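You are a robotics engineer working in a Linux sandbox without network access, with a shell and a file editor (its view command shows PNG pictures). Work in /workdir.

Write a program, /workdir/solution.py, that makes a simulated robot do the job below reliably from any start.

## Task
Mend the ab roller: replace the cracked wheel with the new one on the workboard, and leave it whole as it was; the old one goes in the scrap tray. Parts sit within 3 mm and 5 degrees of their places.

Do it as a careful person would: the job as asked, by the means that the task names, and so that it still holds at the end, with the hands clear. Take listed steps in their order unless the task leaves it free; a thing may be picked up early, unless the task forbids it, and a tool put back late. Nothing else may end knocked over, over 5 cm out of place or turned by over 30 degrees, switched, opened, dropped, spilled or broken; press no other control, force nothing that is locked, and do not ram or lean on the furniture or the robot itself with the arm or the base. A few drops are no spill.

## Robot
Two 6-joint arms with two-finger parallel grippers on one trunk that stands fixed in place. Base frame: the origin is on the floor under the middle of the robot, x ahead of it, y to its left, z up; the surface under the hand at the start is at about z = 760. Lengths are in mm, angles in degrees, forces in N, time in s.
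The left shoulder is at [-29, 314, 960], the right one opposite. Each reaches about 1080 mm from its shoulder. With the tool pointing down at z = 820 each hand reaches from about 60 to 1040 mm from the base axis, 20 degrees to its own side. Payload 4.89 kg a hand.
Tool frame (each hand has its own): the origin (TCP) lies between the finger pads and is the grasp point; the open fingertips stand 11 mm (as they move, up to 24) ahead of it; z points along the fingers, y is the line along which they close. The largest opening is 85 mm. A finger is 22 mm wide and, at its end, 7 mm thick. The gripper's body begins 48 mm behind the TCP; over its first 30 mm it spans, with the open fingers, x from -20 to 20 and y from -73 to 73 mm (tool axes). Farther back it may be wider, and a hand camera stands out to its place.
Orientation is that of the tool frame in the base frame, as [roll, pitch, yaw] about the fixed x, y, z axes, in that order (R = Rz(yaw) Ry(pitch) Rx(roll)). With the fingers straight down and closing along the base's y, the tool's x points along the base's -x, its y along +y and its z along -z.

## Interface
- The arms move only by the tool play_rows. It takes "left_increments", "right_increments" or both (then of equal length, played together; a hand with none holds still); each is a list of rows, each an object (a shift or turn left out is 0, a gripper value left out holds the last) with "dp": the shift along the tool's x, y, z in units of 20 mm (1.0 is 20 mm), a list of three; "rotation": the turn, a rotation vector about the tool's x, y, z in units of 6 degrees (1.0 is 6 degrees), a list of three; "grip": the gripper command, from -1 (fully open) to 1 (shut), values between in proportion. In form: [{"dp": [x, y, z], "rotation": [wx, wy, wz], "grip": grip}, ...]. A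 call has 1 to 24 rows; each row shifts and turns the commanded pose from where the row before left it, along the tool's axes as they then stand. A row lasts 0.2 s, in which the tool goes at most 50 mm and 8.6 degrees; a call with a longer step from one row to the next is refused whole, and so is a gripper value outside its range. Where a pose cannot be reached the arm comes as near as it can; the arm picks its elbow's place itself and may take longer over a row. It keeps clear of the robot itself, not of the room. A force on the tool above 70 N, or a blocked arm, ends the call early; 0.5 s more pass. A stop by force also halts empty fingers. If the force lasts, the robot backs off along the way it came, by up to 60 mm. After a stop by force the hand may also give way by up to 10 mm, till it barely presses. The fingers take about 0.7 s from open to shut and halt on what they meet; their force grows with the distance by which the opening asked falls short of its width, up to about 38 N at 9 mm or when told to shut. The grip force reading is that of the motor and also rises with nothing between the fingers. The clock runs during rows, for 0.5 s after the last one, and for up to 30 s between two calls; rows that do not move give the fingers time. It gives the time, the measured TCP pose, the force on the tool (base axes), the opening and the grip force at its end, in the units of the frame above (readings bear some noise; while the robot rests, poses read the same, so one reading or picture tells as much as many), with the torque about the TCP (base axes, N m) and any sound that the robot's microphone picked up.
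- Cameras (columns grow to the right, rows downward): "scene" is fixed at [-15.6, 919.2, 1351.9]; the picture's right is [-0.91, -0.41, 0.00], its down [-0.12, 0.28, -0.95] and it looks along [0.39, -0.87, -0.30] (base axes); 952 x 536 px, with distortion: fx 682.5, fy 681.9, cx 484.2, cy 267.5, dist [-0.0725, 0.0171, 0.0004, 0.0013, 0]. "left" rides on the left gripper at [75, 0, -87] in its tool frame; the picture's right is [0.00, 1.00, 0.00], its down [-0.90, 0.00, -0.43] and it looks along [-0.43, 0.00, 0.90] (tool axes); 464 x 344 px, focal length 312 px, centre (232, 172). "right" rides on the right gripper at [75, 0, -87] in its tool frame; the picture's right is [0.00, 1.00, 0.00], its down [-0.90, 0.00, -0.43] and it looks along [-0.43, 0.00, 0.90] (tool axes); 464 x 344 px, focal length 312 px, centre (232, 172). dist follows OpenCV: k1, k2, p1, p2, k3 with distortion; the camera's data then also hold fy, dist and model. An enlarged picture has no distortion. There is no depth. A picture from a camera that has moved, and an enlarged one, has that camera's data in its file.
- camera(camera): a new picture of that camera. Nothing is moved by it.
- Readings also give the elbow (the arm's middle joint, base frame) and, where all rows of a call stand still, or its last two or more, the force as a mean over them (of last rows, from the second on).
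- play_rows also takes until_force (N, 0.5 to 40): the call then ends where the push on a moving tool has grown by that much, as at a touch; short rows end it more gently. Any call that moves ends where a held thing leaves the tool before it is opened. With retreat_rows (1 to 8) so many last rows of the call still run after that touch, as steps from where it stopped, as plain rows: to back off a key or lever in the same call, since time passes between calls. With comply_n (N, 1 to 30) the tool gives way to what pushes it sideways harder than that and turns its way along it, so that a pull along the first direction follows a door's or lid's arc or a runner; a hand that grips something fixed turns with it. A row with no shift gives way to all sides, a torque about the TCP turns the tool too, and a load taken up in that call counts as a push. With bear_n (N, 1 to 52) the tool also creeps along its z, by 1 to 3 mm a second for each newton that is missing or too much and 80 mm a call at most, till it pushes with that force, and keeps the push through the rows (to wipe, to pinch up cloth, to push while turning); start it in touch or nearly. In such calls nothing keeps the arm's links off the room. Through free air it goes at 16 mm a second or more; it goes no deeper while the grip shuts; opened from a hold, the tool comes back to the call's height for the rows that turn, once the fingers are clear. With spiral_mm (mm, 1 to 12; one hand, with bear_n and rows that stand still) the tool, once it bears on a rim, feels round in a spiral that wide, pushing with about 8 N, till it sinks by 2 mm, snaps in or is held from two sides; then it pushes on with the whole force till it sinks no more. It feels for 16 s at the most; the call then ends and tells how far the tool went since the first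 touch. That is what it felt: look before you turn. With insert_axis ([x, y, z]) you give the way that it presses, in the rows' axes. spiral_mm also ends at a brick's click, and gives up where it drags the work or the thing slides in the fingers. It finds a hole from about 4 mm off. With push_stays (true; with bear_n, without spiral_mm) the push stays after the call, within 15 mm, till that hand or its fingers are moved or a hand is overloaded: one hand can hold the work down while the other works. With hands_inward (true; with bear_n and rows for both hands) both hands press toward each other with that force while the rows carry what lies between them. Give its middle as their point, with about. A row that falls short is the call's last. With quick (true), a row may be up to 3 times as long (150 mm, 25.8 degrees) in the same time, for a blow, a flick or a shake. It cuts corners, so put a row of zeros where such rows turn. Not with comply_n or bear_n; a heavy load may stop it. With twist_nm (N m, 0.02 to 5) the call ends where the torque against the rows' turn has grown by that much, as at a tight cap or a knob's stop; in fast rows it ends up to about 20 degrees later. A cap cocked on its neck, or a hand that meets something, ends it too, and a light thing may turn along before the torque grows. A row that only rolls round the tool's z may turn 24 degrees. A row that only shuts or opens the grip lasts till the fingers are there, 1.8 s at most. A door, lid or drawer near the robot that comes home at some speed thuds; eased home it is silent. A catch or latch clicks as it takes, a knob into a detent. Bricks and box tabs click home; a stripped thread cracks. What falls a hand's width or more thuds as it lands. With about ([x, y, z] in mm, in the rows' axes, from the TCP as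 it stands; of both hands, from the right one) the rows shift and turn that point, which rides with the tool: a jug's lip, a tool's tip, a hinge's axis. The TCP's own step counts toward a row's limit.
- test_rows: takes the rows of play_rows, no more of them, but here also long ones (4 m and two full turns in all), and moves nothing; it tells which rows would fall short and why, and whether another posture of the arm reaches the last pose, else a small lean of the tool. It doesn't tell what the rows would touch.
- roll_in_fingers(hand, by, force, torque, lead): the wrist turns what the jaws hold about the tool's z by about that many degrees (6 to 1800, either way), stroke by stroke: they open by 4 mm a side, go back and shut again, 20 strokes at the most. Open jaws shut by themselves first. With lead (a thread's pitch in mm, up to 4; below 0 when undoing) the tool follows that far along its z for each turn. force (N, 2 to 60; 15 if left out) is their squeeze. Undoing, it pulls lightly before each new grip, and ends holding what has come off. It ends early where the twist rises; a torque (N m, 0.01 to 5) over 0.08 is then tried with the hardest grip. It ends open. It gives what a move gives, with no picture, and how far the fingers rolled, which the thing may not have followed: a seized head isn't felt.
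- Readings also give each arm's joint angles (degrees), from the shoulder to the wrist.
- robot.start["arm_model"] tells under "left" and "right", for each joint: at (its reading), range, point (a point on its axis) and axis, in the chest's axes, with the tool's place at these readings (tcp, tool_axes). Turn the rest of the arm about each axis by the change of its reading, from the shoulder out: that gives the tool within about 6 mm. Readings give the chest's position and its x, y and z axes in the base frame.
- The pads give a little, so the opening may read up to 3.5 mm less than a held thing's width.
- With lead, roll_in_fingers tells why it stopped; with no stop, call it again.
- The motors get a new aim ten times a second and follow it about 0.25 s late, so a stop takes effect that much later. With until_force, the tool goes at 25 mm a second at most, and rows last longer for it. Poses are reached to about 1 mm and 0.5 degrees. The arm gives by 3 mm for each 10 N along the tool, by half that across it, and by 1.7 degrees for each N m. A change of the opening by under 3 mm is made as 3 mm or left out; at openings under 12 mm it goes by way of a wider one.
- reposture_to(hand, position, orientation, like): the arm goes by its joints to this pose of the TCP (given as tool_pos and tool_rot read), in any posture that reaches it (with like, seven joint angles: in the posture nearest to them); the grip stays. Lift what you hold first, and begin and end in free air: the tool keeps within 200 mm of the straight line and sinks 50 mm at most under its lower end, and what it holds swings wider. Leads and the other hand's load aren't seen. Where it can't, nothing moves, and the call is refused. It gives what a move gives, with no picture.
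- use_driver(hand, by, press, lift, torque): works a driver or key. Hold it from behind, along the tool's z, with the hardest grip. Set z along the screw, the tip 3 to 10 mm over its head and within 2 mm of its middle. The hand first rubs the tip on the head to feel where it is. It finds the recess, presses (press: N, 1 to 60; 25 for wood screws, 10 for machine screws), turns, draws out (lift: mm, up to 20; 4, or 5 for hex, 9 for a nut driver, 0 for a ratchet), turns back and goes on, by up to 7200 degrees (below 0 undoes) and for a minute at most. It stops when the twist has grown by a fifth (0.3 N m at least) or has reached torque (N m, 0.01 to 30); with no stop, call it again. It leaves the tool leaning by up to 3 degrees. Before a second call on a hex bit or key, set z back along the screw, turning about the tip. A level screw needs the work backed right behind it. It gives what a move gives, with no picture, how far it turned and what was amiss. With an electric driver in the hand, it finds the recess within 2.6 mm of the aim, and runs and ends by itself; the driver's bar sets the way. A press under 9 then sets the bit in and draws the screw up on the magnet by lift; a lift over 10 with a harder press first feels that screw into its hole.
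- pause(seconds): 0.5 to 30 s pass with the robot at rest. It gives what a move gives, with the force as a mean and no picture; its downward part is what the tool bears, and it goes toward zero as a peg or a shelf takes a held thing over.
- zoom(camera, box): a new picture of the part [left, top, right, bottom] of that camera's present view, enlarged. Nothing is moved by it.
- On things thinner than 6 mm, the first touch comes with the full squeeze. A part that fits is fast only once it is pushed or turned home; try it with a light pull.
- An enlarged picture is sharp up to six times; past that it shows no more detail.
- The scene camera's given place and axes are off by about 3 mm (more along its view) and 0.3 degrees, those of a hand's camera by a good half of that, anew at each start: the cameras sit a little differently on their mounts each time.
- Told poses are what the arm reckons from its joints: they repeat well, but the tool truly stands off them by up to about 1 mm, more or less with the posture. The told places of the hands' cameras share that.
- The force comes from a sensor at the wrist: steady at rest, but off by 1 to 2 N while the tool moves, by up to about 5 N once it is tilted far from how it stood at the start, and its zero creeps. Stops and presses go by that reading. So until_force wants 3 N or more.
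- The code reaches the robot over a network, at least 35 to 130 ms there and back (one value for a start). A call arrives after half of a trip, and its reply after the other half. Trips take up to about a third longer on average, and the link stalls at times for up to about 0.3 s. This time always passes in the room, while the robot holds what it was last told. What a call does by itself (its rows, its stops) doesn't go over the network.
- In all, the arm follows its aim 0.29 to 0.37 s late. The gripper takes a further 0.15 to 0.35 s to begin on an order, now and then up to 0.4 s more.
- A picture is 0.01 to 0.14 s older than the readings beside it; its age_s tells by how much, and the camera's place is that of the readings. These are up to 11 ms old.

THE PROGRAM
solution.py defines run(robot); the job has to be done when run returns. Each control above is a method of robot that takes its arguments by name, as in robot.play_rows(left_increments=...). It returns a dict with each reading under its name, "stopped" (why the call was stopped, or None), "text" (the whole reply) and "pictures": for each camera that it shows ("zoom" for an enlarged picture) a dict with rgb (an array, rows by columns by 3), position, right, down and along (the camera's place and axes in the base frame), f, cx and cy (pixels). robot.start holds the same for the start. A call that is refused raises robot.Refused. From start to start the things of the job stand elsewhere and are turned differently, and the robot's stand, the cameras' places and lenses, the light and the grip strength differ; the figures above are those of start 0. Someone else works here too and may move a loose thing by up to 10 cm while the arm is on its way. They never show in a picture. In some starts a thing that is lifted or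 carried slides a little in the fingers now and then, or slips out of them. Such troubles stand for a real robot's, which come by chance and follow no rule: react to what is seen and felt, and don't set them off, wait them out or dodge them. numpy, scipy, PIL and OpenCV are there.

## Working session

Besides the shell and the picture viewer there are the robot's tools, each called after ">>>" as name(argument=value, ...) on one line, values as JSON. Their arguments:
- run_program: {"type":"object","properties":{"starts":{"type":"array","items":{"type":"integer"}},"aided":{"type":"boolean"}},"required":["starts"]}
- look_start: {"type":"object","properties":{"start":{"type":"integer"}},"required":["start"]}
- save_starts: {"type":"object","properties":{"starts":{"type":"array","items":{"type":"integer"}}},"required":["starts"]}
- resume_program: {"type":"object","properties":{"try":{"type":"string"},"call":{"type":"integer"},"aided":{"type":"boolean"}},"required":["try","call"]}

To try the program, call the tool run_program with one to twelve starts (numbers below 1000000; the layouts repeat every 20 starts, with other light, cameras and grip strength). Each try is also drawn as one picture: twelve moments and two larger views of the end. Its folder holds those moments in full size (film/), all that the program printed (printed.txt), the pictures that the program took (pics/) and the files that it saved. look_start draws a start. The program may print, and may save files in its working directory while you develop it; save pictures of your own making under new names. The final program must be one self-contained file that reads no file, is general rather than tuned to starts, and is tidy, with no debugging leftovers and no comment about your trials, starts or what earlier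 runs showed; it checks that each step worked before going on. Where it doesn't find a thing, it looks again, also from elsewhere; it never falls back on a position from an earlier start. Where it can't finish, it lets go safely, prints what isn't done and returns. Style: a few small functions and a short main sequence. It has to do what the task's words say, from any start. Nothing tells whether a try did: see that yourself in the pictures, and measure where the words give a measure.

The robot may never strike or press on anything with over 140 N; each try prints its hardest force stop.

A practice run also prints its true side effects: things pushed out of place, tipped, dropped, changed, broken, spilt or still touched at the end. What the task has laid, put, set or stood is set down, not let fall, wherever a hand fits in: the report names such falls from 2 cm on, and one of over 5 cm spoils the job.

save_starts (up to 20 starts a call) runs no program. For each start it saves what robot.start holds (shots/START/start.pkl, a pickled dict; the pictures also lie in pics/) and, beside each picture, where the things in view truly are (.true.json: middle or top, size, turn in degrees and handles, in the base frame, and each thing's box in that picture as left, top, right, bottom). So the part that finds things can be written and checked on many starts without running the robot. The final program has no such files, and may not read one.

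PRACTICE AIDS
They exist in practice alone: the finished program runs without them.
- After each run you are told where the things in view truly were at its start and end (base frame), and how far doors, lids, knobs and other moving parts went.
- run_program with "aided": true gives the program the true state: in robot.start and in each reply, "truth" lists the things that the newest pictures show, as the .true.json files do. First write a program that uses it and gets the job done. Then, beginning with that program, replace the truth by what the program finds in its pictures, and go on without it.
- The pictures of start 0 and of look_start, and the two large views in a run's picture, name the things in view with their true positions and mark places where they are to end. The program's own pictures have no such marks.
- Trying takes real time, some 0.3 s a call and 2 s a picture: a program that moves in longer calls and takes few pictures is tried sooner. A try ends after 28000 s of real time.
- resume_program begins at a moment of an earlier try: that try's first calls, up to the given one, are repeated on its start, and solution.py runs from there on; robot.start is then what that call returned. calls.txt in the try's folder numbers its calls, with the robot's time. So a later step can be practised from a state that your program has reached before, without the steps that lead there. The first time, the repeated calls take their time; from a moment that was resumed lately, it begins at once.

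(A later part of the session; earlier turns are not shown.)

>>> run_program(starts=[41,42,43,44,45,46], aided=true)

```text
start 41: the program ran to its end; ended at 447 s after 217 calls; force stops 0; side effects: ab wheel old was dropped, not set down; picture: runs/018_start41/film.png
truly, at the start (base frame, mm): wheel middle [625.0, -120.0, 814.0], turned -76.0 degrees; wheel middle [615.0, -305.0, 929.0], turned -90.0 degrees; roller grip middle [615.0, -305.0, 998.0], turned -90.0 degrees; cracked wheel middle [615.0, -305.0, 899.0], turned -90.0 degrees; scrap top [633.0, 72.0, 778.0], turned -90.0 degrees; roller axle middle [615.0, -305.0, 883.0], turned -90.0 degrees
truly, at the end (base frame, mm): wheel middle [625.0, -120.0, 814.0], turned -76.0 degrees; wheel middle [617.0, -598.0, 775.0], turned 90.0 degrees; roller grip middle [719.0, -461.0, 827.0], turned -90.0 degrees; cracked wheel middle [637.0, 48.0, 807.0], turned -90.0 degrees; scrap top [633.0, 72.0, 778.0], turned -90.0 degrees; scrap tray middle [633.0, 72.0, 791.0], turned -90.0 degrees; red gym shorts middle [652.0, 316.0, 790.0], its own corners (two of the hem, then the upper outer ends) [[608.0, 203.0, 785.0], [581.0, 318.0, 761.0], [728.0, 352.0, 762.0], [628.0, 182.0, 767.0]], the middle of its top edge [775.0, 281.0, 776.0], 19% lying open; roller leaflet middle [920.0, 47.0, 893.0], turned -88.0 degrees; kitchen scale tare button middle [807.0, 410.0, 779.0], slid to -0.0 (shut 0.0, open 2.0)
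truly, parts that move: A-marked box front latch turns from 0 (shut) to 165 (open) degrees: 165 at the start, 165 to 165 on the way, 165 at the end; grey latch tongue turns from 0 (shut) to 20 (open) degrees: 0 at the start, 0 to 0 on the way, 0 at the end; collar grip turns from 0 (shut) to 40 (open) degrees: -0 at the start, -0 to -0 on the way, -0 at the end; collar grip turns from 0 (shut) to 40 (open) degrees: -0 at the start, -0 to -0 on the way, -0 at the end; collar grip turns from 0 (shut) to 40 (open) degrees: -0 at the start, -0 to -0 on the way, -0 at the end; kitchen scale tare button slides from 0 (shut) to 2 (open) mm: -0 at the start, -0 to -0 on the way, -0 at the end
DROP good wheel row 4/15 tilt 0.46
    [('wheel', [625, -120, 814], 0), ('wheel', [618, -542, 782], 173), ('cracked ', [615, -304, 899], 0)]
Setback with the good wheel: it slipped out of the fingers #62
DROP cracked wheel row 18/20 tilt 0.21
    [('wheel', [625, -120, 814], 0), ('wheel', [617, -598, 775], 180), ('cracked ', [637, 48, 807], 13)]
Setback with the cracked wheel: it slipped out of the fingers #121
Setback with the cracked wheel: the scrap tray is not to be seen #137
Setback with the cracked wheel: the scrap tray is not to be seen #153
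Setback with the cracked wheel: the scrap tray is not to be seen #169
Setback with the cracked wheel: the scrap tray is not to be seen #184
Setback with the cracked wheel: the scrap tray is not to be seen #200
Setback with the cracked wheel: the scrap tray is not to be seen #215
Stopped: gave up on the cracked wheel. Not done: scrap the cracked wheel, fit the new wheel, refit the good wheel, refit the grip. #217

start 42: the program ran to its end; ended at 977 s after 486 calls; force stops 0; side effects: none; picture: runs/018_start42/film.png
truly, at the start (base frame, mm): wheel middle [575.0, -20.0, 814.0], turned -76.0 degrees; wheel middle [565.0, -205.0, 929.0], turned -90.0 degrees; roller grip middle [565.0, -205.0, 998.0], turned -90.0 degrees; cracked wheel middle [565.0, -205.0, 899.0], turned -90.0 degrees; scrap top [583.0, 172.0, 778.0], turned -90.0 degrees; roller axle middle [565.0, -205.0, 883.0], turned -90.0 degrees; grey latch tongue middle [723.0, -223.0, 904.0], turned to 0.0 degrees (shut 0.0, open 20.0); A-marked box front latch middle [733.0, -223.0, 911.0], turned to 165.0 degrees (shut 0.0, open 165.0)
truly, at the end (base frame, mm): wheel middle [566.0, -206.0, 899.0], turned 146.0 degrees; wheel middle [566.0, -205.0, 929.0], turned -154.0 degrees; roller grip middle [570.0, -328.0, 795.0], turned -138.0 degrees; cracked wheel middle [582.0, 166.0, 793.0], turned 150.0 degrees; scrap top [583.0, 175.0, 778.0], turned -90.0 degrees; roller axle middle [566.0, -205.0, 883.0], turned -94.0 degrees; grey latch tongue middle [723.0, -223.0, 904.0], turned to 0.0 degrees (shut 0.0, open 20.0); A-marked box front latch middle [733.0, -223.0, 911.0], turned to 165.0 degrees (shut 0.0, open 165.0); workboard middle [595.0, -65.0, 798.0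], turned -90.0 degrees; scrap tray middle [583.0, 175.0, 791.0], turned -90.0 degrees; roller leaflet middle [846.0, 123.0, 893.0], turned -94.0 degrees; A-marked box middle [874.0, -223.0, 848.0], turned 0.0 degrees
truly, parts that move: grey latch tongue turns from 0 (shut) to 20 (open) degrees: 0 at the start, 0 to 0 on the way, 0 at the end; A-marked box front latch turns from 0 (shut) to 165 (open) degrees: 165 at the start, 165 to 165 on the way, 165 at the end; grey latch tongue turns from 0 (shut) to 20 (open) degrees: 0 at the start, 0 to 0 on the way, 0 at the end; grey latch tongue turns from 0 (shut) to 20 (open) degrees: 0 at the start, 0 to 0 on the way, 0 at the end; collar grip turns from 0 (shut) to 40 (open) degrees: -0 at the start, -0 to -0 on the way, -0 at the end; collar grip turns from 0 (shut) to 40 (open) degrees: -0 at the start, -0 to -0 on the way, -0 at the end; collar grip turns from 0 (shut) to 40 (open) degrees: -0 at the start, -0 to -0 on the way, -0 at the end; collar grip turns from 0 (shut) to 40 (open) degrees: -0 at the start, -0 to -0 on the way, -0 at the end
Setback with the good wheel: it binds on the axle #64
DROP cracked wheel row 16/19 tilt 0.40
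    [('wheel', [586, 10, 811], 20), ('wheel', [564, -494, 775], 0), ('cracked ', [579, 152, 807], 13)]
Setback with the cracked wheel: it slipped out of the fingers #126
Setback with the cracked wheel: the scrap tray is not to be seen #142
Setback with the cracked wheel: the scrap tray is not to be seen #158
Setback with the cracked wheel: the scrap tray is not to be seen #174
Setback with the cracked wheel: the scrap tray is not to be seen #190
Setback with the cracked wheel: the scrap tray is not to be seen #208
Setback with the new wheel: it slipped out of the fingers #261
DROP new wheel row 4/6 tilt 0.50
    [('wheel', [594, -68, 803], 13), ('wheel', [564, -494, 775], 0), ('cracked ', [582, 166, 793], 0)]
Setback with the new wheel: injected #266
Setback with the good wheel: it slipped out of the fingers #314
DROP good wheel row 4/8 tilt 0.61
    [('wheel', [566, -205, 899], 0), ('wheel', [566, -527, 775], 0), ('cracked ', [582, 166, 793], 0)]
Setback with the good wheel: injected #319
Setback with the grip: it is not properly in the fingers #374
Setback with the grip: it is not where it was #394
Setback with the grip: it is not where it was #413
Setback with the grip: it is not properly in the fingers #431
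Setback with the grip: it is not properly in the fingers #449
Setback with the grip: it is not properly in the fingers #466
Setback with the grip: it is not properly in the fingers #484
Stopped: gave up on the grip. Not done: refit the grip. #486

start 43: the program ran to its end; ended at 1207 s after 439 calls; force stops 0; side effects: none; picture: runs/018_start43/film.png
truly, at the start (base frame, mm): wheel middle [475.0, -20.0, 814.0], turned -76.0 degrees; wheel middle [465.0, -205.0, 929.0], turned -90.0 degrees; roller grip middle [465.0, -205.0, 998.0], turned -90.0 degrees; cracked wheel middle [465.0, -205.0, 899.0], turned -90.0 degrees; scrap top [483.0, 172.0, 778.0], turned -90.0 degrees; A-marked box front latch middle [633.0, -223.0, 911.0], turned to 165.0 degrees (shut 0.0, open 165.0); grey latch tongue middle [623.0, -223.0, 904.0], turned to 0.0 degrees (shut 0.0, open 20.0); roller axle middle [465.0, -205.0, 883.0], turned -90.0 degrees; scrap tray middle [483.0, 172.0, 791.0], turned -90.0 degrees; workboard middle [495.0, -65.0, 798.0], turned -90.0 degrees; roller leaflet middle [758.0, 108.0, 893.0], turned -86.0 degrees
truly, at the end (base frame, mm): wheel middle [449.0, -165.0, 893.0], turned -154.0 degrees; wheel middle [473.0, -406.0, 787.0], turned -117.0 degrees; roller grip middle [571.0, -360.0, 827.0], turned -90.0 degrees; cracked wheel middle [483.0, 170.0, 793.0], turned 150.0 degrees; scrap top [483.0, 172.0, 778.0], turned -90.0 degrees; A-marked box front latch middle [633.0, -223.0, 911.0], turned to 165.0 degrees (shut 0.0, open 165.0); grey latch tongue middle [623.0, -223.0, 904.0], turned to 0.0 degrees (shut 0.0, open 20.0); roller axle middle [465.0, -204.0, 883.0], turned -58.0 degrees; A-marked box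 middle [774.0, -223.0, 848.0], turned 0.0 degrees; red gym shorts middle [502.0, 416.0, 790.0], its own corners (two of the hem, then the upper outer ends) [[458.0, 304.0, 785.0], [431.0, 418.0, 761.0], [578.0, 452.0, 762.0], [478.0, 282.0, 767.0]], the middle of its top edge [625.0, 382.0, 776.0], 19% lying open
truly, parts that move: A-marked box front latch turns from 0 (shut) to 165 (open) degrees: 165 at the start, 165 to 165 on the way, 165 at the end; grey latch tongue turns from 0 (shut) to 20 (open) degrees: 0 at the start, 0 to 0 on the way, 0 at the end; grey latch tongue turns from 0 (shut) to 20 (open) degrees: 0 at the start, 0 to 0 on the way, 0 at the end; grey latch tongue turns from 0 (shut) to 20 (open) degrees: 0 at the start, 0 to 0 on the way, 0 at the end; kitchen scale tare button slides from 0 (shut) to 2 (open) mm: -0 at the start, -0 to -0 on the way, -0 at the end
DROP good wheel row 10/15 tilt 0.33
    [('wheel', [475, -20, 814], 0), ('wheel', [467, -404, 787], 11), ('cracked ', [466, -205, 899], 0)]
Setback with the good wheel: it slipped out of the fingers #69
DROP cracked wheel row 5/19 tilt 0.22
    [('wheel', [473, -37, 821], 28), ('wheel', [467, -493, 775], 0), ('cracked ', [470, -110, 820], 24)]
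Setback with the cracked wheel: it slipped out of the fingers #127
DROP new wheel row 14/17 tilt 0.59
    [('wheel', [468, -168, 893], 32), ('wheel', [467, -493, 775], 0), ('cracked ', [483, 170, 793], 0)]
Setback with the new wheel: it slipped out of the fingers #179
Setback with the new wheel: the new wheel is not to be seen #200
Setback with the new wheel: the new wheel is not to be seen #221
   spiral 948.0 
   spiral 947.8 
   spiral 947.6 
Setback with the new wheel: it does not go down #265
DROP new wheel row 9/14 tilt 0.66
    [('wheel', [463, -167, 893], 28), ('wheel', [473, -407, 787], 11), ('cracked ', [483, 170, 793], 0)]
   spiral 943.0 
   spiral 943.2 
   spiral 943.6 
Setback with the new wheel: it does not go down #310
   spiral 944.7 
   spiral 944.4 
   spiral 939.3 stopped in row 2 (right hand): it sank and bears again, or is held from two sides; the commanded pos
Setback with the new wheel: it does not go down #363
   spiral 938.3 
   spiral 938.2 stopped in row 2 (right hand): it sank and bears again, or is held from two sides; the commanded pos
   spiral 938.0 
Setback with the new wheel: it does not go down #417
Stopped: gave up on the new wheel. Not done: fit the new wheel, refit the good wheel, refit the grip. #439

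start 44: the program ran to its end; ended at 716 s after 333 calls; force stops 0; side effects: none; picture: runs/018_start44/film.png
truly, at the start (base frame, mm): wheel middle [575.0, -120.0, 814.0], turned -76.0 degrees; wheel middle [565.0, -305.0, 929.0], turned -90.0 degrees; roller grip middle [565.0, -305.0, 998.0], turned -90.0 degrees; cracked wheel middle [565.0, -305.0, 899.0], turned -90.0 degrees; scrap top [583.0, 72.0, 778.0], turned -90.0 degrees; roller axle middle [565.0, -305.0, 883.0], turned -90.0 degrees; grey latch tongue middle [723.0, -324.0, 904.0], turned to 0.0 degrees (shut 0.0, open 20.0); A-marked box front latch middle [733.0, -324.0, 911.0], turned to 165.0 degrees (shut 0.0, open 165.0)
truly, at the end (base frame, mm): wheel middle [564.0, -306.0, 899.0], turned -149.0 degrees; wheel middle [565.0, -306.0, 929.0], turned -90.0 degrees; roller grip middle [565.0, -306.0, 998.0], turned -90.0 degrees; cracked wheel middle [582.0, 73.0, 793.0], turned -89.0 degrees; scrap top [583.0, 72.0, 778.0], turned -90.0 degrees; A-marked box front latch middle [733.0, -324.0, 911.0], turned to 165.0 degrees (shut 0.0, open 165.0); grey latch tongue middle [723.0, -324.0, 904.0], turned to 0.0 degrees (shut 0.0, open 20.0); roller axle middle [565.0, -306.0, 883.0], turned -91.0 degrees
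truly, parts that move: grey latch tongue turns from 0 (shut) to 20 (open) degrees: 0 at the start, 0 to 0 on the way, 0 at the end; A-marked box front latch turns from 0 (shut) to 165 (open) degrees: 165 at the start, 165 to 165 on the way, 165 at the end; collar grip turns from 0 (shut) to 40 (open) degrees: -0 at the start, -0 to -0 on the way, -0 at the end; collar grip turns from 0 (shut) to 40 (open) degrees: -0 at the start, -0 to -0 on the way, -0 at the end; collar grip turns from 0 (shut) to 40 (open) degrees: -0 at the start, -0 to -0 on the way, -0 at the end; collar grip turns from 0 (shut) to 40 (open) degrees: -0 at the start, -0 to -0 on the way, -0 at the end; kitchen scale tare button slides from 0 (shut) to 2 (open) mm: -0 at the start, -0 to -0 on the way, -0 at the end
Setback with the good wheel: it slipped out of the fingers #53
Setback with the cracked wheel: it slipped out of the fingers #105
DROP cracked wheel row 6/12 tilt 0.59
    [('wheel', [575, -120, 814], 0), ('wheel', [565, -593, 775], 0), ('cracked ', [566, -306, 899], 0)]
DROP new wheel row 7/10 tilt 0.69
    [('wheel', [572, -184, 808], 164), ('wheel', [565, -593, 775], 0), ('cracked ', [582, 73, 793], 0)]
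Setback with the new wheel: it slipped out of the fingers #172
Setback with the new wheel: it is not where it was #187
Setback with the new wheel: something is in the way #199
Setback with the new wheel: something is in the way #211
DROP good wheel row 4/15 tilt 0.07
    [('wheel', [564, -304, 899], 180), ('wheel', [566, -510, 787], 11), ('cracked ', [582, 73, 793], 0)]
Setback with the good wheel: it slipped out of the fingers #265
The ab roller is mended. #333

start 45: the program ran to its end; ended at 838 s after 369 calls; force stops 0; side effects: none; picture: runs/018_start45/film.png
truly, at the start (base frame, mm): wheel middle [575.0, -120.0, 814.0], turned -76.0 degrees; wheel middle [565.0, -305.0, 929.0], turned -90.0 degrees; roller grip middle [565.0, -305.0, 998.0], turned -90.0 degrees; cracked wheel middle [565.0, -305.0, 899.0], turned -90.0 degrees; scrap top [583.0, 72.0, 778.0], turned -90.0 degrees
truly, at the end (base frame, mm): wheel middle [565.0, -300.0, 899.0], turned -30.0 degrees; wheel middle [566.0, -300.0, 929.0], turned 150.0 degrees; roller grip middle [565.0, -300.0, 998.0], turned -89.0 degrees; cracked wheel middle [584.0, 77.0, 793.0], turned 150.0 degrees; scrap top [584.0, 76.0, 778.0], turned -90.0 degrees; A-marked box front latch middle [733.0, -324.0, 911.0], turned to 165.0 degrees (shut 0.0, open 165.0); grey latch tongue middle [723.0, -324.0, 904.0], turned to 0.0 degrees (shut 0.0, open 20.0); roller axle middle [565.0, -300.0, 883.0], turned -71.0 degrees
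truly, parts that move: A-marked box front latch turns from 0 (shut) to 165 (open) degrees: 165 at the start, 165 to 165 on the way, 165 at the end; grey latch tongue turns from 0 (shut) to 20 (open) degrees: 0 at the start, 0 to 0 on the way, 0 at the end; grey latch tongue turns from 0 (shut) to 20 (open) degrees: 0 at the start, 0 to 0 on the way, 0 at the end; grey latch tongue turns from 0 (shut) to 20 (open) degrees: 0 at the start, 0 to 0 on the way, 0 at the end; collar grip turns from 0 (shut) to 40 (open) degrees: -0 at the start, -0 to -0 on the way, -0 at the end; collar grip turns from 0 (shut) to 40 (open) degrees: -0 at the start, -0 to -0 on the way, -0 at the end; collar grip turns from 0 (shut) to 40 (open) degrees: -0 at the start, -0 to -0 on the way, -0 at the end; collar grip turns from 0 (shut) to 40 (open) degrees: -0 at the start, -0 to -0 on the way, -0 at the end
DROP good wheel row 4/15 tilt 0.58
    [('wheel', [575, -120, 814], 0), ('wheel', [566, -458, 789], 180), ('cracked ', [565, -304, 899], 0)]
Setback with the good wheel: it slipped out of the fingers #68
DROP cracked wheel row 5/19 tilt 0.88
    [('wheel', [574, -118, 814], 0), ('wheel', [566, -600, 775], 180), ('cracked ', [570, -212, 844], 4)]
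Setback with the cracked wheel: it slipped out of the fingers #126
DROP new wheel row 4/10 tilt 0.91
    [('wheel', [568, -217, 820], 27), ('wheel', [566, -600, 775], 180), ('cracked ', [583, 73, 793], 0)]
Setback with the new wheel: it slipped out of the fingers #181
   spiral 1015.8 
   spiral 996.7 stopped in row 2 (right hand): it sank and bears again, or is held from two sides; the commanded pos
   spiral 996.1 
Setback with the new wheel: it does not go down #218
   spiral 1016.3 
Setback with the new wheel: it is not properly in the fingers #263
The ab roller is mended. #369

start 46: the program ran to its end; ended at 711 s after 326 calls; force stops 0; side effects: none; picture: runs/018_start46/film.png
truly, at the start (base frame, mm): wheel middle [475.0, -70.0, 814.0], turned -76.0 degrees; wheel middle [465.0, -255.0, 929.0], turned -90.0 degrees; roller grip middle [465.0, -255.0, 998.0], turned -90.0 degrees; cracked wheel middle [465.0, -255.0, 899.0], turned -90.0 degrees; scrap top [483.0, 122.0, 778.0], turned -90.0 degrees; A-marked box front latch middle [633.0, -273.0, 911.0], turned to 165.0 degrees (shut 0.0, open 165.0); grey latch tongue middle [623.0, -273.0, 904.0], turned to 0.0 degrees (shut 0.0, open 20.0); roller axle middle [465.0, -255.0, 883.0], turned -90.0 degrees; scrap tray middle [483.0, 122.0, 791.0], turned -90.0 degrees; workboard middle [495.0, -115.0, 798.0], turned -90.0 degrees; roller leaflet middle [755.0, 105.0, 893.0], turned -89.0 degrees
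truly, at the end (base frame, mm): wheel middle [465.0, -256.0, 899.0], turned -90.0 degrees; wheel middle [466.0, -256.0, 929.0], turned -90.0 degrees; roller grip middle [465.0, -256.0, 998.0], turned -90.0 degrees; cracked wheel middle [500.0, 127.0, 806.0], turned -148.0 degrees; scrap top [484.0, 123.0, 778.0], turned -90.0 degrees; A-marked box front latch middle [633.0, -273.0, 911.0], turned to 165.0 degrees (shut 0.0, open 165.0); grey latch tongue middle [623.0, -273.0, 904.0], turned to 0.0 degrees (shut 0.0, open 20.0); roller axle middle [465.0, -256.0, 883.0], turned -91.0 degrees; red gym shorts middle [502.0, 366.0, 790.0], its own corners (two of the hem, then the upper outer ends) [[458.0, 254.0, 785.0], [431.0, 368.0, 761.0], [578.0, 402.0, 762.0], [478.0, 232.0, 767.0]], the middle of its top edge [625.0, 332.0, 776.0], 19% lying open
truly, parts that move: A-marked box front latch turns from 0 (shut) to 165 (open) degrees: 165 at the start, 165 to 165 on the way, 165 at the end; grey latch tongue turns from 0 (shut) to 20 (open) degrees: 0 at the start, 0 to 0 on the way, 0 at the end; grey latch tongue turns from 0 (shut) to 20 (open) degrees: 0 at the start, 0 to 0 on the way, 0 at the end; grey latch tongue turns from 0 (shut) to 20 (open) degrees: 0 at the start, 0 to 0 on the way, 0 at the end; collar grip turns from 0 (shut) to 40 (open) degrees: -0 at the start, -0 to -0 on the way, -0 at the end; kitchen scale tare button slides from 0 (shut) to 2 (open) mm: -0 at the start, -0 to -0 on the way, -0 at the end
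DROP good wheel row 9/15 tilt 0.28
    [('wheel', [475, -70, 814], 0), ('wheel', [464, -442, 789], 0), ('cracked ', [465, -256, 899], 0)]
Setback with the good wheel: it slipped out of the fingers #68
DROP cracked wheel row 17/19 tilt 0.86
    [('wheel', [475, -69, 817], 10), ('wheel', [465, -545, 775], 0), ('cracked ', [493, 67, 812], 17)]
Setback with the cracked wheel: it slipped out of the fingers #126
Setback with the cracked wheel: it is not where it was #157
Setback with the cracked wheel: the right hand fell short #166
Setback with the cracked wheel: the right hand fell short #174
DROP cracked wheel row 8/10 tilt 0.61
    [('wheel', [475, -72, 814], 0), ('wheel', [465, -545, 775], 0), ('cracked ', [500, 127, 806], 12)]
Setback with the new wheel: injected #207
DROP good wheel row 4/15 tilt 0.75
    [('wheel', [465, -255, 899], 0), ('wheel', [463, -468, 784], 8), ('cracked ', [500, 127, 806], 12)]
Setback with the good wheel: it slipped out of the fingers #257
The ab roller is mended. #326
```

```bash
cd /workdir && sed -n '/PRINT Setback with the cracked wheel: it slipped/,/^take new/p' runs/018_start46/log.txt | grep -v "picture" | grep -v " n1 0.48" | cut -c1-160 | head -110
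```

```text
PRINT Setback with the cracked wheel: it slipped out of the fingers
let_go cracked wheel
  #128 r n4   -> t285 [482.8, 79.9, 1103.3] [180.0, -0.5, 89.7] F[-1.0, -0.6, -0.5] w22.1 
  #129 r n2   -> t286 [482.9, 146.9, 1103.9] [-179.7, 0.1, 90.2] F[-1.5, -0.7, -0.5] w22.1 
    search red [498.9 128.4 805.5] y-90.2 t0.0 s1.44 err [15.9  5.4 14.5] truth y-90.0 t0 2.0s
  #131 r n1   -> t290 [498.6, 153.4, 1103.6] [179.8, 0.2, 90.2] F[-2.1, -0.4, -0.7] w22.1 
    search red [501.2 129.2 806.6] y-90.1 t0.0 s1.50 err [18.2  6.2 15.6] truth y-90.0 t0 2.7s
take cracked wheel
  #134 r n1   -> t294 [484.1, 147.2, 1103.8] [-179.7, -0.1, 89.7] F[-0.7, -0.5, 0.0] w22.1 
    search grey [494.4  69.  812.6] y-89.5 t14.4 s1.35 err [1.4 2.  0.6] truth y-89.0 t17 16.6s
  #136 r n3   -> t306 [495.0, 44.2, 1104.2] [-179.6, 13.9, 90.4] F[-0.9, -0.5, -0.4] w22.1 
  #137 r n24  {'until_force': 8} -> t312 [495.3, 44.0, 984.5] [-179.3, 14.5, 90.4] F[-0.3, -1.0, -1.0] w22.1 
  #138 r n20  {'until_force': 8} -> t316 [495.9, 42.6, 885.9] [-179.3, 14.5, 90.4] F[-0.2, -0.5, -0.4] w22.1 
  #139 r n3   -> t318 [495.8, 42.6, 886.0] [-179.3, 14.5, 90.4] F[-0.3, -0.4, -0.7] w22.1 
  #140 r n1  {'until_force': 8} -> t319 [495.5, 44.4, 884.8] [-179.3, 14.5, 90.4] F[-0.7, -0.6, -1.0] w22.1 
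    refine [494.5  67.4 811.1] y-89.5 t17.1 s1.49 err [ 1.5  0.4 -0.9] truth y-89.0 t17
  #142 r n10  {'until_force': 8} -> t322 [495.0, 30.9, 837.0] [-179.5, 17.0, 90.8] F[-0.5, 0.1, -0.9] w22.1 
  #143 r n1 1.0  -> t323 [494.9, 30.9, 836.9] [-180.0, 17.3, 90.7] F[0.1, -0.5, -1.0] w6.1 
    refine [494.9  67.8 811.3] y-89.3 t17.2 s1.17 err [ 0.9  0.8 -0.7] truth y-89.0 t17
put cracked wheel
  #145 r n15   -> t328 [495.4, 30.4, 1053.4] [-180.0, 17.4, 90.7] F[-0.1, -0.1, -2.4] w6.1 
  #146 r n3   -> t329 [501.3, 86.4, 1042.7] [-179.8, -0.3, 89.9] F[-0.7, -0.7, -1.8] w6.1 
    refine [ 501.8  129.5 1029.7] y-90.2 t0.4 s1.04 err [ 0.8  0.5 -0.3] truth y-90.0 t1
  #148 r n24  {'until_force': 8} -> t335 [501.2, 86.7, 924.8] [179.7, 0.1, 89.9] F[-0.3, -0.4, -1.3] w6.1 
  #149 r n9  {'until_force': 8} -> t338 [501.4, 86.5, 881.1] [179.7, 0.0, 89.9] F[-1.0, -0.2, -1.6] w6.1 
    refine [501.9 129.3 867.8] y-90.2 t0.2 s1.12 err [ 0.9  0.3 -0.2] truth y-90.0 t0
  #151 r n1  {'until_force': 8} -> t339 [500.5, 87.0, 879.7] [179.7, 0.0, 89.9] F[0.0, -0.2, -2.2] w6.1 
lower cracked wheel
  #152 r n14  {'until_force': 5} -> t342 [501.4, 86.7, 833.1] [179.7, 0.0, 89.9] F[-1.1, -0.9, -1.1] w6.1 stopped in row 12 (right hand): the force on the tool 
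    refine [501.9 129.4 819.7] y-90.1 t0.7 s1.14 err [ 0.9  0.4 -0.3] truth y-90.0 t1
  #155 r n3   -> t346 [500.9, 86.5, 883.3] [179.7, 0.0, 89.9] F[-0.5, -0.3, -0.8] w22.1 
  #156 r n1  {'until_force': 8} -> t347 [501.3, 87.5, 883.3] [179.7, 0.0, 89.9] F[-0.3, -0.1, -1.4] w22.1 
    refine None  
PRINT Setback with the cracked wheel: it is not where it was
let_go cracked wheel
  #159 r n12   -> t351 [500.4, 87.8, 1104.4] [179.7, 0.0, 89.9] F[-1.5, -0.8, -0.7] w22.1 
  #160 r n2   -> t352 [500.8, 153.8, 1103.7] [179.6, 0.1, 90.4] F[-0.4, -1.0, -0.3] w22.1 
    search red [501.3 129.2 805.4] y-90.1 t0.0 s1.57 err [17.3  6.2 14.4] truth y-90.0 t0 3.5s
    search red [501.4 129.2 805.3] y-90.1 t0.0 s1.56 err [17.4  6.2 14.3] truth y-90.0 t0 3.3s
take cracked wheel
  #164 r n1   -> t359 [502.3, 155.2, 1103.6] [-179.7, 0.2, 89.9] F[-0.9, -0.8, -0.6] w22.1 
    search grey [501.2 127.5 801.2] y-88.8 t11.9 s1.22 err [ 1.2 -0.5 -4.8] truth y-89.0 t12 16.9s
  #166 r n8   -> t373 [467.1, 119.3, 1103.9] [173.1, -5.7, 48.4] F[-1.0, 0.0, -0.9] w22.1 
PRINT Setback with the cracked wheel: the right hand fell short
let_go cracked wheel
  #168 r n6   -> t376 [501.5, 154.5, 1103.6] [179.8, 0.4, 90.1] F[-1.1, -0.4, -0.5] w22.1 
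    search red [501.5 129.5 805.5] y-89.9 t0.0 s1.59 err [17.5  6.5 14.5] truth y-90.0 t0 2.4s
    search red [501.4 129.5 805.3] y-90.0 t0.0 s1.61 err [17.4  6.5 14.3] truth y-90.0 t0 4.9s
take cracked wheel
  #172 r n1   -> t383 [500.9, 153.3, 1103.6] [180.0, -0.3, 90.0] F[-1.0, -0.5, -0.4] w22.1 
    search grey [500.9 128.4 804.2] y-148.7 t11.6 s1.36 err [ 0.9  0.4 -1.8] truth y-89.0 t12 16.2s
  #174 r n8   -> t396 [466.7, 117.7, 1103.3] [174.4, -7.0, 47.8] F[-0.6, 0.2, -0.3] w22.1 
PRINT Setback with the cracked wheel: the right hand fell short
let_go cracked wheel
  #176 r n6   -> t399 [501.5, 154.0, 1104.4] [179.9, 0.2, 90.0] F[-0.5, -0.5, -0.1] w22.1 
    search red [501.7 128.9 805.1] y-90.0 t0.0 s1.48 err [17.7  5.9 14.1] truth y-90.0 t0 4.4s
    search red [501.7 128.8 805.4] y-90.1 t0.0 s1.55 err [17.7  5.8 14.4] truth y-90.0 t0 1.6s
take cracked wheel
  #180 r n1   -> t404 [501.2, 153.2, 1103.2] [-179.7, 0.0, 89.9] F[-0.4, -0.4, -0.8] w22.1 
    search grey [501.  128.  804.1] y-148.8 t11.8 s1.36 err [ 1.  -0.  -1.9] truth y-89.0 t12 20.7s
  #182 r n8   -> t419 [523.6, 107.6, 1103.6] [174.0, 10.5, 150.3] F[-0.2, -0.4, -1.2] w22.1 
  #183 r n24  {'until_force': 8} -> t424 [524.0, 108.2, 983.4] [174.0, 10.4, 150.3] F[0.5, -0.6, 0.1] w22.1 
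  #184 r n22  {'until_force': 8} -> t430 [523.6, 107.4, 873.0] [174.6, 10.4, 150.4] F[0.1, -0.6, -0.4] w22.1 
  #185 r n3   -> t431 [523.6, 107.4, 873.1] [174.6, 10.4, 150.4] F[-0.2, -0.5, -0.4] w22.1 
  #186 r n1  {'until_force': 8} -> t432 [523.8, 108.3, 874.2] [174.1, 10.4, 150.3] F[-0.6, -0.6, -0.8] w22.1 
    refine [500.9 128.8 805.8] y-29.7 t12.1 s1.48 err [ 0.9  0.8 -0.2] truth y-89.0 t12
  #188 r n10  {'until_force': 8} -> t435 [533.8, 108.1, 828.0] [174.1, 10.4, 150.3] F[-0.4, -0.1, -0.9] w22.1 
  #189 r n1 1.0  -> t436 [533.7, 108.0, 827.9] [174.1, 10.4, 149.8] F[-1.0, -1.1, -0.7] w6.1 
    refine [500.9 129.3 805.6] y-30.2 t12.3 s1.19 err [ 0.9  1.3 -0.4] truth y-90.0 t12
put cracked wheel
  #191 r n15   -> t441 [533.6, 107.5, 1050.2] [174.1, 10.5, 149.8] F[-0.5, -0.4, -2.7] w6.1 
  #192 r n8   -> t443 [501.4, 86.5, 1043.2] [-179.8, -0.6, 90.2] F[-0.8, -0.4, -1.8] w6.1 
    refine [ 501.7  129.1 1028.9] y-89.9 t0.2 s1.08 err [ 0.7  1.1 -0.1] truth y-150.0 t1
  #194 r n24  {'until_force': 8} -> t449 [501.2, 85.4, 923.4] [-179.8, -0.6, 90.2] F[-0.8, -0.2, -1.4] w6.1 
  #195 r n9  {'until_force': 8} -> t452 [501.3, 84.5, 878.7] [179.8, -0.3, 90.2] F[-1.1, -0.8, -1.1] w6.1 
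    refine [501.4 126.8 864. ] y-89.8 t0.3 s1.18 err [ 1.4  0.8 -1. ] truth y-150.0 t0
  #197 r n1  {'until_force': 8} -> t454 [502.0, 86.0, 879.3] [-180.0, -0.8, 90.2] F[-1.6, -0.6, -1.7] w6.1 
lower cracked wheel
  #198 r n14  {'until_force': 5} -> t456 [502.2, 86.1, 834.1] [179.7, -0.8, 90.2] F[-0.6, 0.2, -1.5] w6.1 stopped in row 12 (right hand): the force on the tool 
    refine [502.3 128.5 819.8] y-89.8 t0.8 s1.18 err [ 1.3  0.5 -1.2] truth y-150.0 t1
  #201 r n3   -> t460 [501.5, 85.6, 884.4] [-179.7, -0.6, 90.2] F[-1.2, 0.0, -1.5] w22.1 
  #202 r n1  {'until_force': 8} -> t461 [501.8, 86.6, 883.3] [179.0, -0.5, 89.9] F[-1.3, -0.9, -0.5] w22.1 
    refine [500.2 128.5 808.3] y-89.2 t5.6 s0.79 err [0.2 1.5 2.3] truth y-148.0 t12
on_seat new wheel
  #204 r n6   -> t463 [501.5, 86.3, 1103.8] [178.9, -0.5, 89.9] F[-1.0, -1.0, -0.6] w22.1 
  #205 r n10   -> t466 [465.6, -297.2, 1114.2] [179.8, 15.1, 89.9] F[0.1, -0.3, -1.3] w22.1 
  #206 r n4   -> t468 [466.3, -296.8, 1114.0] [179.6, -0.3, 90.0] F[-1.2, -0.1, -0.3] w0.0 
PRINT Setback with the new wheel: injected
let_go new wheel
  #209 r n1   -> t471 [466.1, -297.4, 1103.9] [179.6, -0.3, 90.0] F[-0.4, -0.3, -0.3] w22.1 
on_seat new wheel
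  #210 r n16  {'until_force': 8} -> t475 [464.3, -296.8, 1025.5] [-180.0, 0.1, 90.0] F[-0.6, -0.1, -0.3] w22.1 
    refine [ 465.9 -255.8  988.7] y-89.9 t0.0 s1.51 err [  0.9   0.2 105.7] truth y-90.0 t0
take new wheel
```

```bash
cd /workdir && grep -n "truth" runs/018_start42/log.txt | grep "y90.0" | cut -c1-150 | sed -n 8,16p; echo; sed -n '/PRINT Setback with the good wheel: it slipped/,/^lower good/p' runs/018_start42/log.txt | grep -v picture | grep -v " n1 0.48" | cut -c1-150 | head -50
```

```text
525:    search grey [ 668.  -359.4  826.8] y90.0 t0.0 s1.64 err [-1.   0.6 -0.2] truth y-90.0 t0 0.8s
531:    refine [ 667.9 -359.4  827.2] y90.0 t0.0 s1.70 err [-1.1  0.6  0.2] truth y-90.0 t0
535:    refine [ 666.2 -359.8  827.9] y90.0 t0.3 s1.55 err [-1.8  0.2  0.9] truth y-90.0 t0
572:    search grey [ 571.2 -340.   839.3] y90.0 t0.0 s0.60 err [  1.2 -12.   44.3] truth y-138.0 t95 0.7s
600:    search grey [559.4  83.2 842.8] y90.0 t0.0 s0.61 err [-10.6 411.2  47.8] truth y-138.0 t95 0.9s
622:    search grey [573.6 -18.7 852.2] y90.0 t0.0 s0.86 err [  3.6 309.3  57.2] truth y-138.0 t95 0.7s
629:    refine [573.6 -20.1 851.7] y90.0 t0.0 s1.00 err [  3.6 307.9  56.7] truth y-138.0 t95
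633:    refine [571.6 -29.5 850.6] y90.0 t1.5 s0.72 err [  1.6 298.5  55.6] truth y-138.0 t95
648:    search grey [573.9 -20.7 854. ] y90.0 t0.0 s0.89 err [  3.9 307.3  59. ] truth y-138.0 t95 0.8s

PRINT Setback with the good wheel: it slipped out of the fingers
let_go good wheel
  #316 r n10   -> t673 [564.9, -535.7, 1103.9] [179.8, 0.2, 90.1] F[-0.1, 0.2, 0.4] w22.1 
on_seat good wheel
  #317 r n6   -> t675 [566.7, -320.1, 1094.6] [179.9, 15.6, 90.0] F[-0.3, -1.0, 0.9] w22.1 
  #318 r n4   -> t677 [566.8, -320.1, 1094.8] [179.8, 0.0, 90.0] F[-0.7, -0.5, 0.5] w0.0 
PRINT Setback with the good wheel: injected
let_go good wheel
  #321 r n1   -> t680 [566.8, -320.0, 1103.1] [179.8, 0.0, 90.0] F[-0.7, -0.2, 0.5] w22.1 
on_seat good wheel
  #322 r n2   -> t681 [565.9, -247.0, 1103.8] [179.9, 0.2, 90.5] F[-0.3, -0.4, 0.2] w22.1 
  #323 r n16  {'until_force': 8} -> t685 [566.2, -246.9, 1025.8] [-179.8, -0.1, 90.1] F[-0.9, -0.2, 0.7] w22.1 
    refine [ 566.2 -205.   988.8] y-89.8 t0.0 s1.43 err [  0.2   0.  105.8] truth y-89.0 t0
take good wheel
  #326 r n2   -> t687 [565.6, -247.0, 1103.8] [-179.8, -0.1, 90.1] F[-0.1, -0.6, 0.0] w22.1 
  #327 r n6   -> t689 [565.8, -469.3, 1103.5] [-179.8, -0.1, 90.1] F[-0.2, 0.2, 0.0] w22.1 
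    search blue [ 566.  -526.6  774.2] y-90.4 t0.3 s1.42 err [ 0.   0.4 -0.8] truth y-90.0 t0 9.3s
  #329 r n8   -> t701 [602.0, -547.9, 1104.0] [-179.8, 0.4, 149.4] F[-0.3, -0.1, 0.0] w22.1 
  #330 r n24  {'until_force': 8} -> t707 [602.4, -547.7, 986.5] [-179.8, -0.1, 149.3] F[-0.3, 0.1, 0.3] w22.1 
  #331 r n24  {'until_force': 8} -> t712 [601.4, -547.5, 869.2] [-179.8, -0.1, 149.3] F[0.0, 0.1, 0.3] w22.1 
  #332 r n6  {'until_force': 8} -> t714 [601.7, -547.6, 840.0] [-179.8, -0.1, 149.3] F[-0.4, -0.3, 0.7] w22.1 
  #333 r n3   -> t715 [601.7, -547.6, 840.1] [-179.8, -0.1, 149.3] F[-0.5, -0.1, 0.6] w22.1 
  #334 r n1  {'until_force': 8} -> t716 [601.6, -547.7, 838.0] [179.7, -0.1, 149.8] F[-0.1, -0.4, 0.6] w22.1 
    refine [ 566.  -525.7  774.5] y-30.1 t0.1 s1.44 err [ 0.   1.3 -0.5] truth y-90.0 t0
  #336 r n10  {'until_force': 8} -> t719 [602.9, -546.9, 788.7] [-179.8, 0.0, 149.8] F[-0.4, -0.1, 0.7] w22.1 
  #337 r n1 1.0  -> t721 [602.8, -547.1, 788.7] [-179.8, -0.1, 149.8] F[-0.9, -0.8, 0.5] w6.0 
    refine [ 566.4 -525.   774.6] y-29.8 t0.3 s1.15 err [ 0.4  1.  -0.4] truth y-90.0 t0
put good wheel
  #339 r n17   -> t726 [602.5, -547.9, 1043.9] [-179.8, 0.1, 149.8] F[-0.3, -0.4, -1.4] w6.0 
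  #340 r n16   -> t730 [566.0, -247.3, 1043.7] [-179.6, -0.9, 90.0] F[-0.2, -0.4, -1.0] w6.0 
    refine [ 566.6 -204.7 1030.3] y-89.9 t0.7 s0.99 err [ 0.6  0.3 -0.7] truth y-150.0 t1
  #342 r n4  {'until_force': 8} -> t732 [565.1, -248.4, 1025.5] [179.6, -0.3, 90.0] F[-0.3, 0.1, -0.7] w6.0 
    refine [ 565.8 -205.8 1011.7] y-90.0 t0.4 s1.00 err [ 0.8  0.2 -0.3] truth y-150.0 t0
  #344 r n1  {'until_force': 8} -> t733 [565.8, -247.5, 1025.6] [180.0, -0.4, 90.0] F[-0.3, 0.2, -1.0] w6.0 
lower good wheel
```

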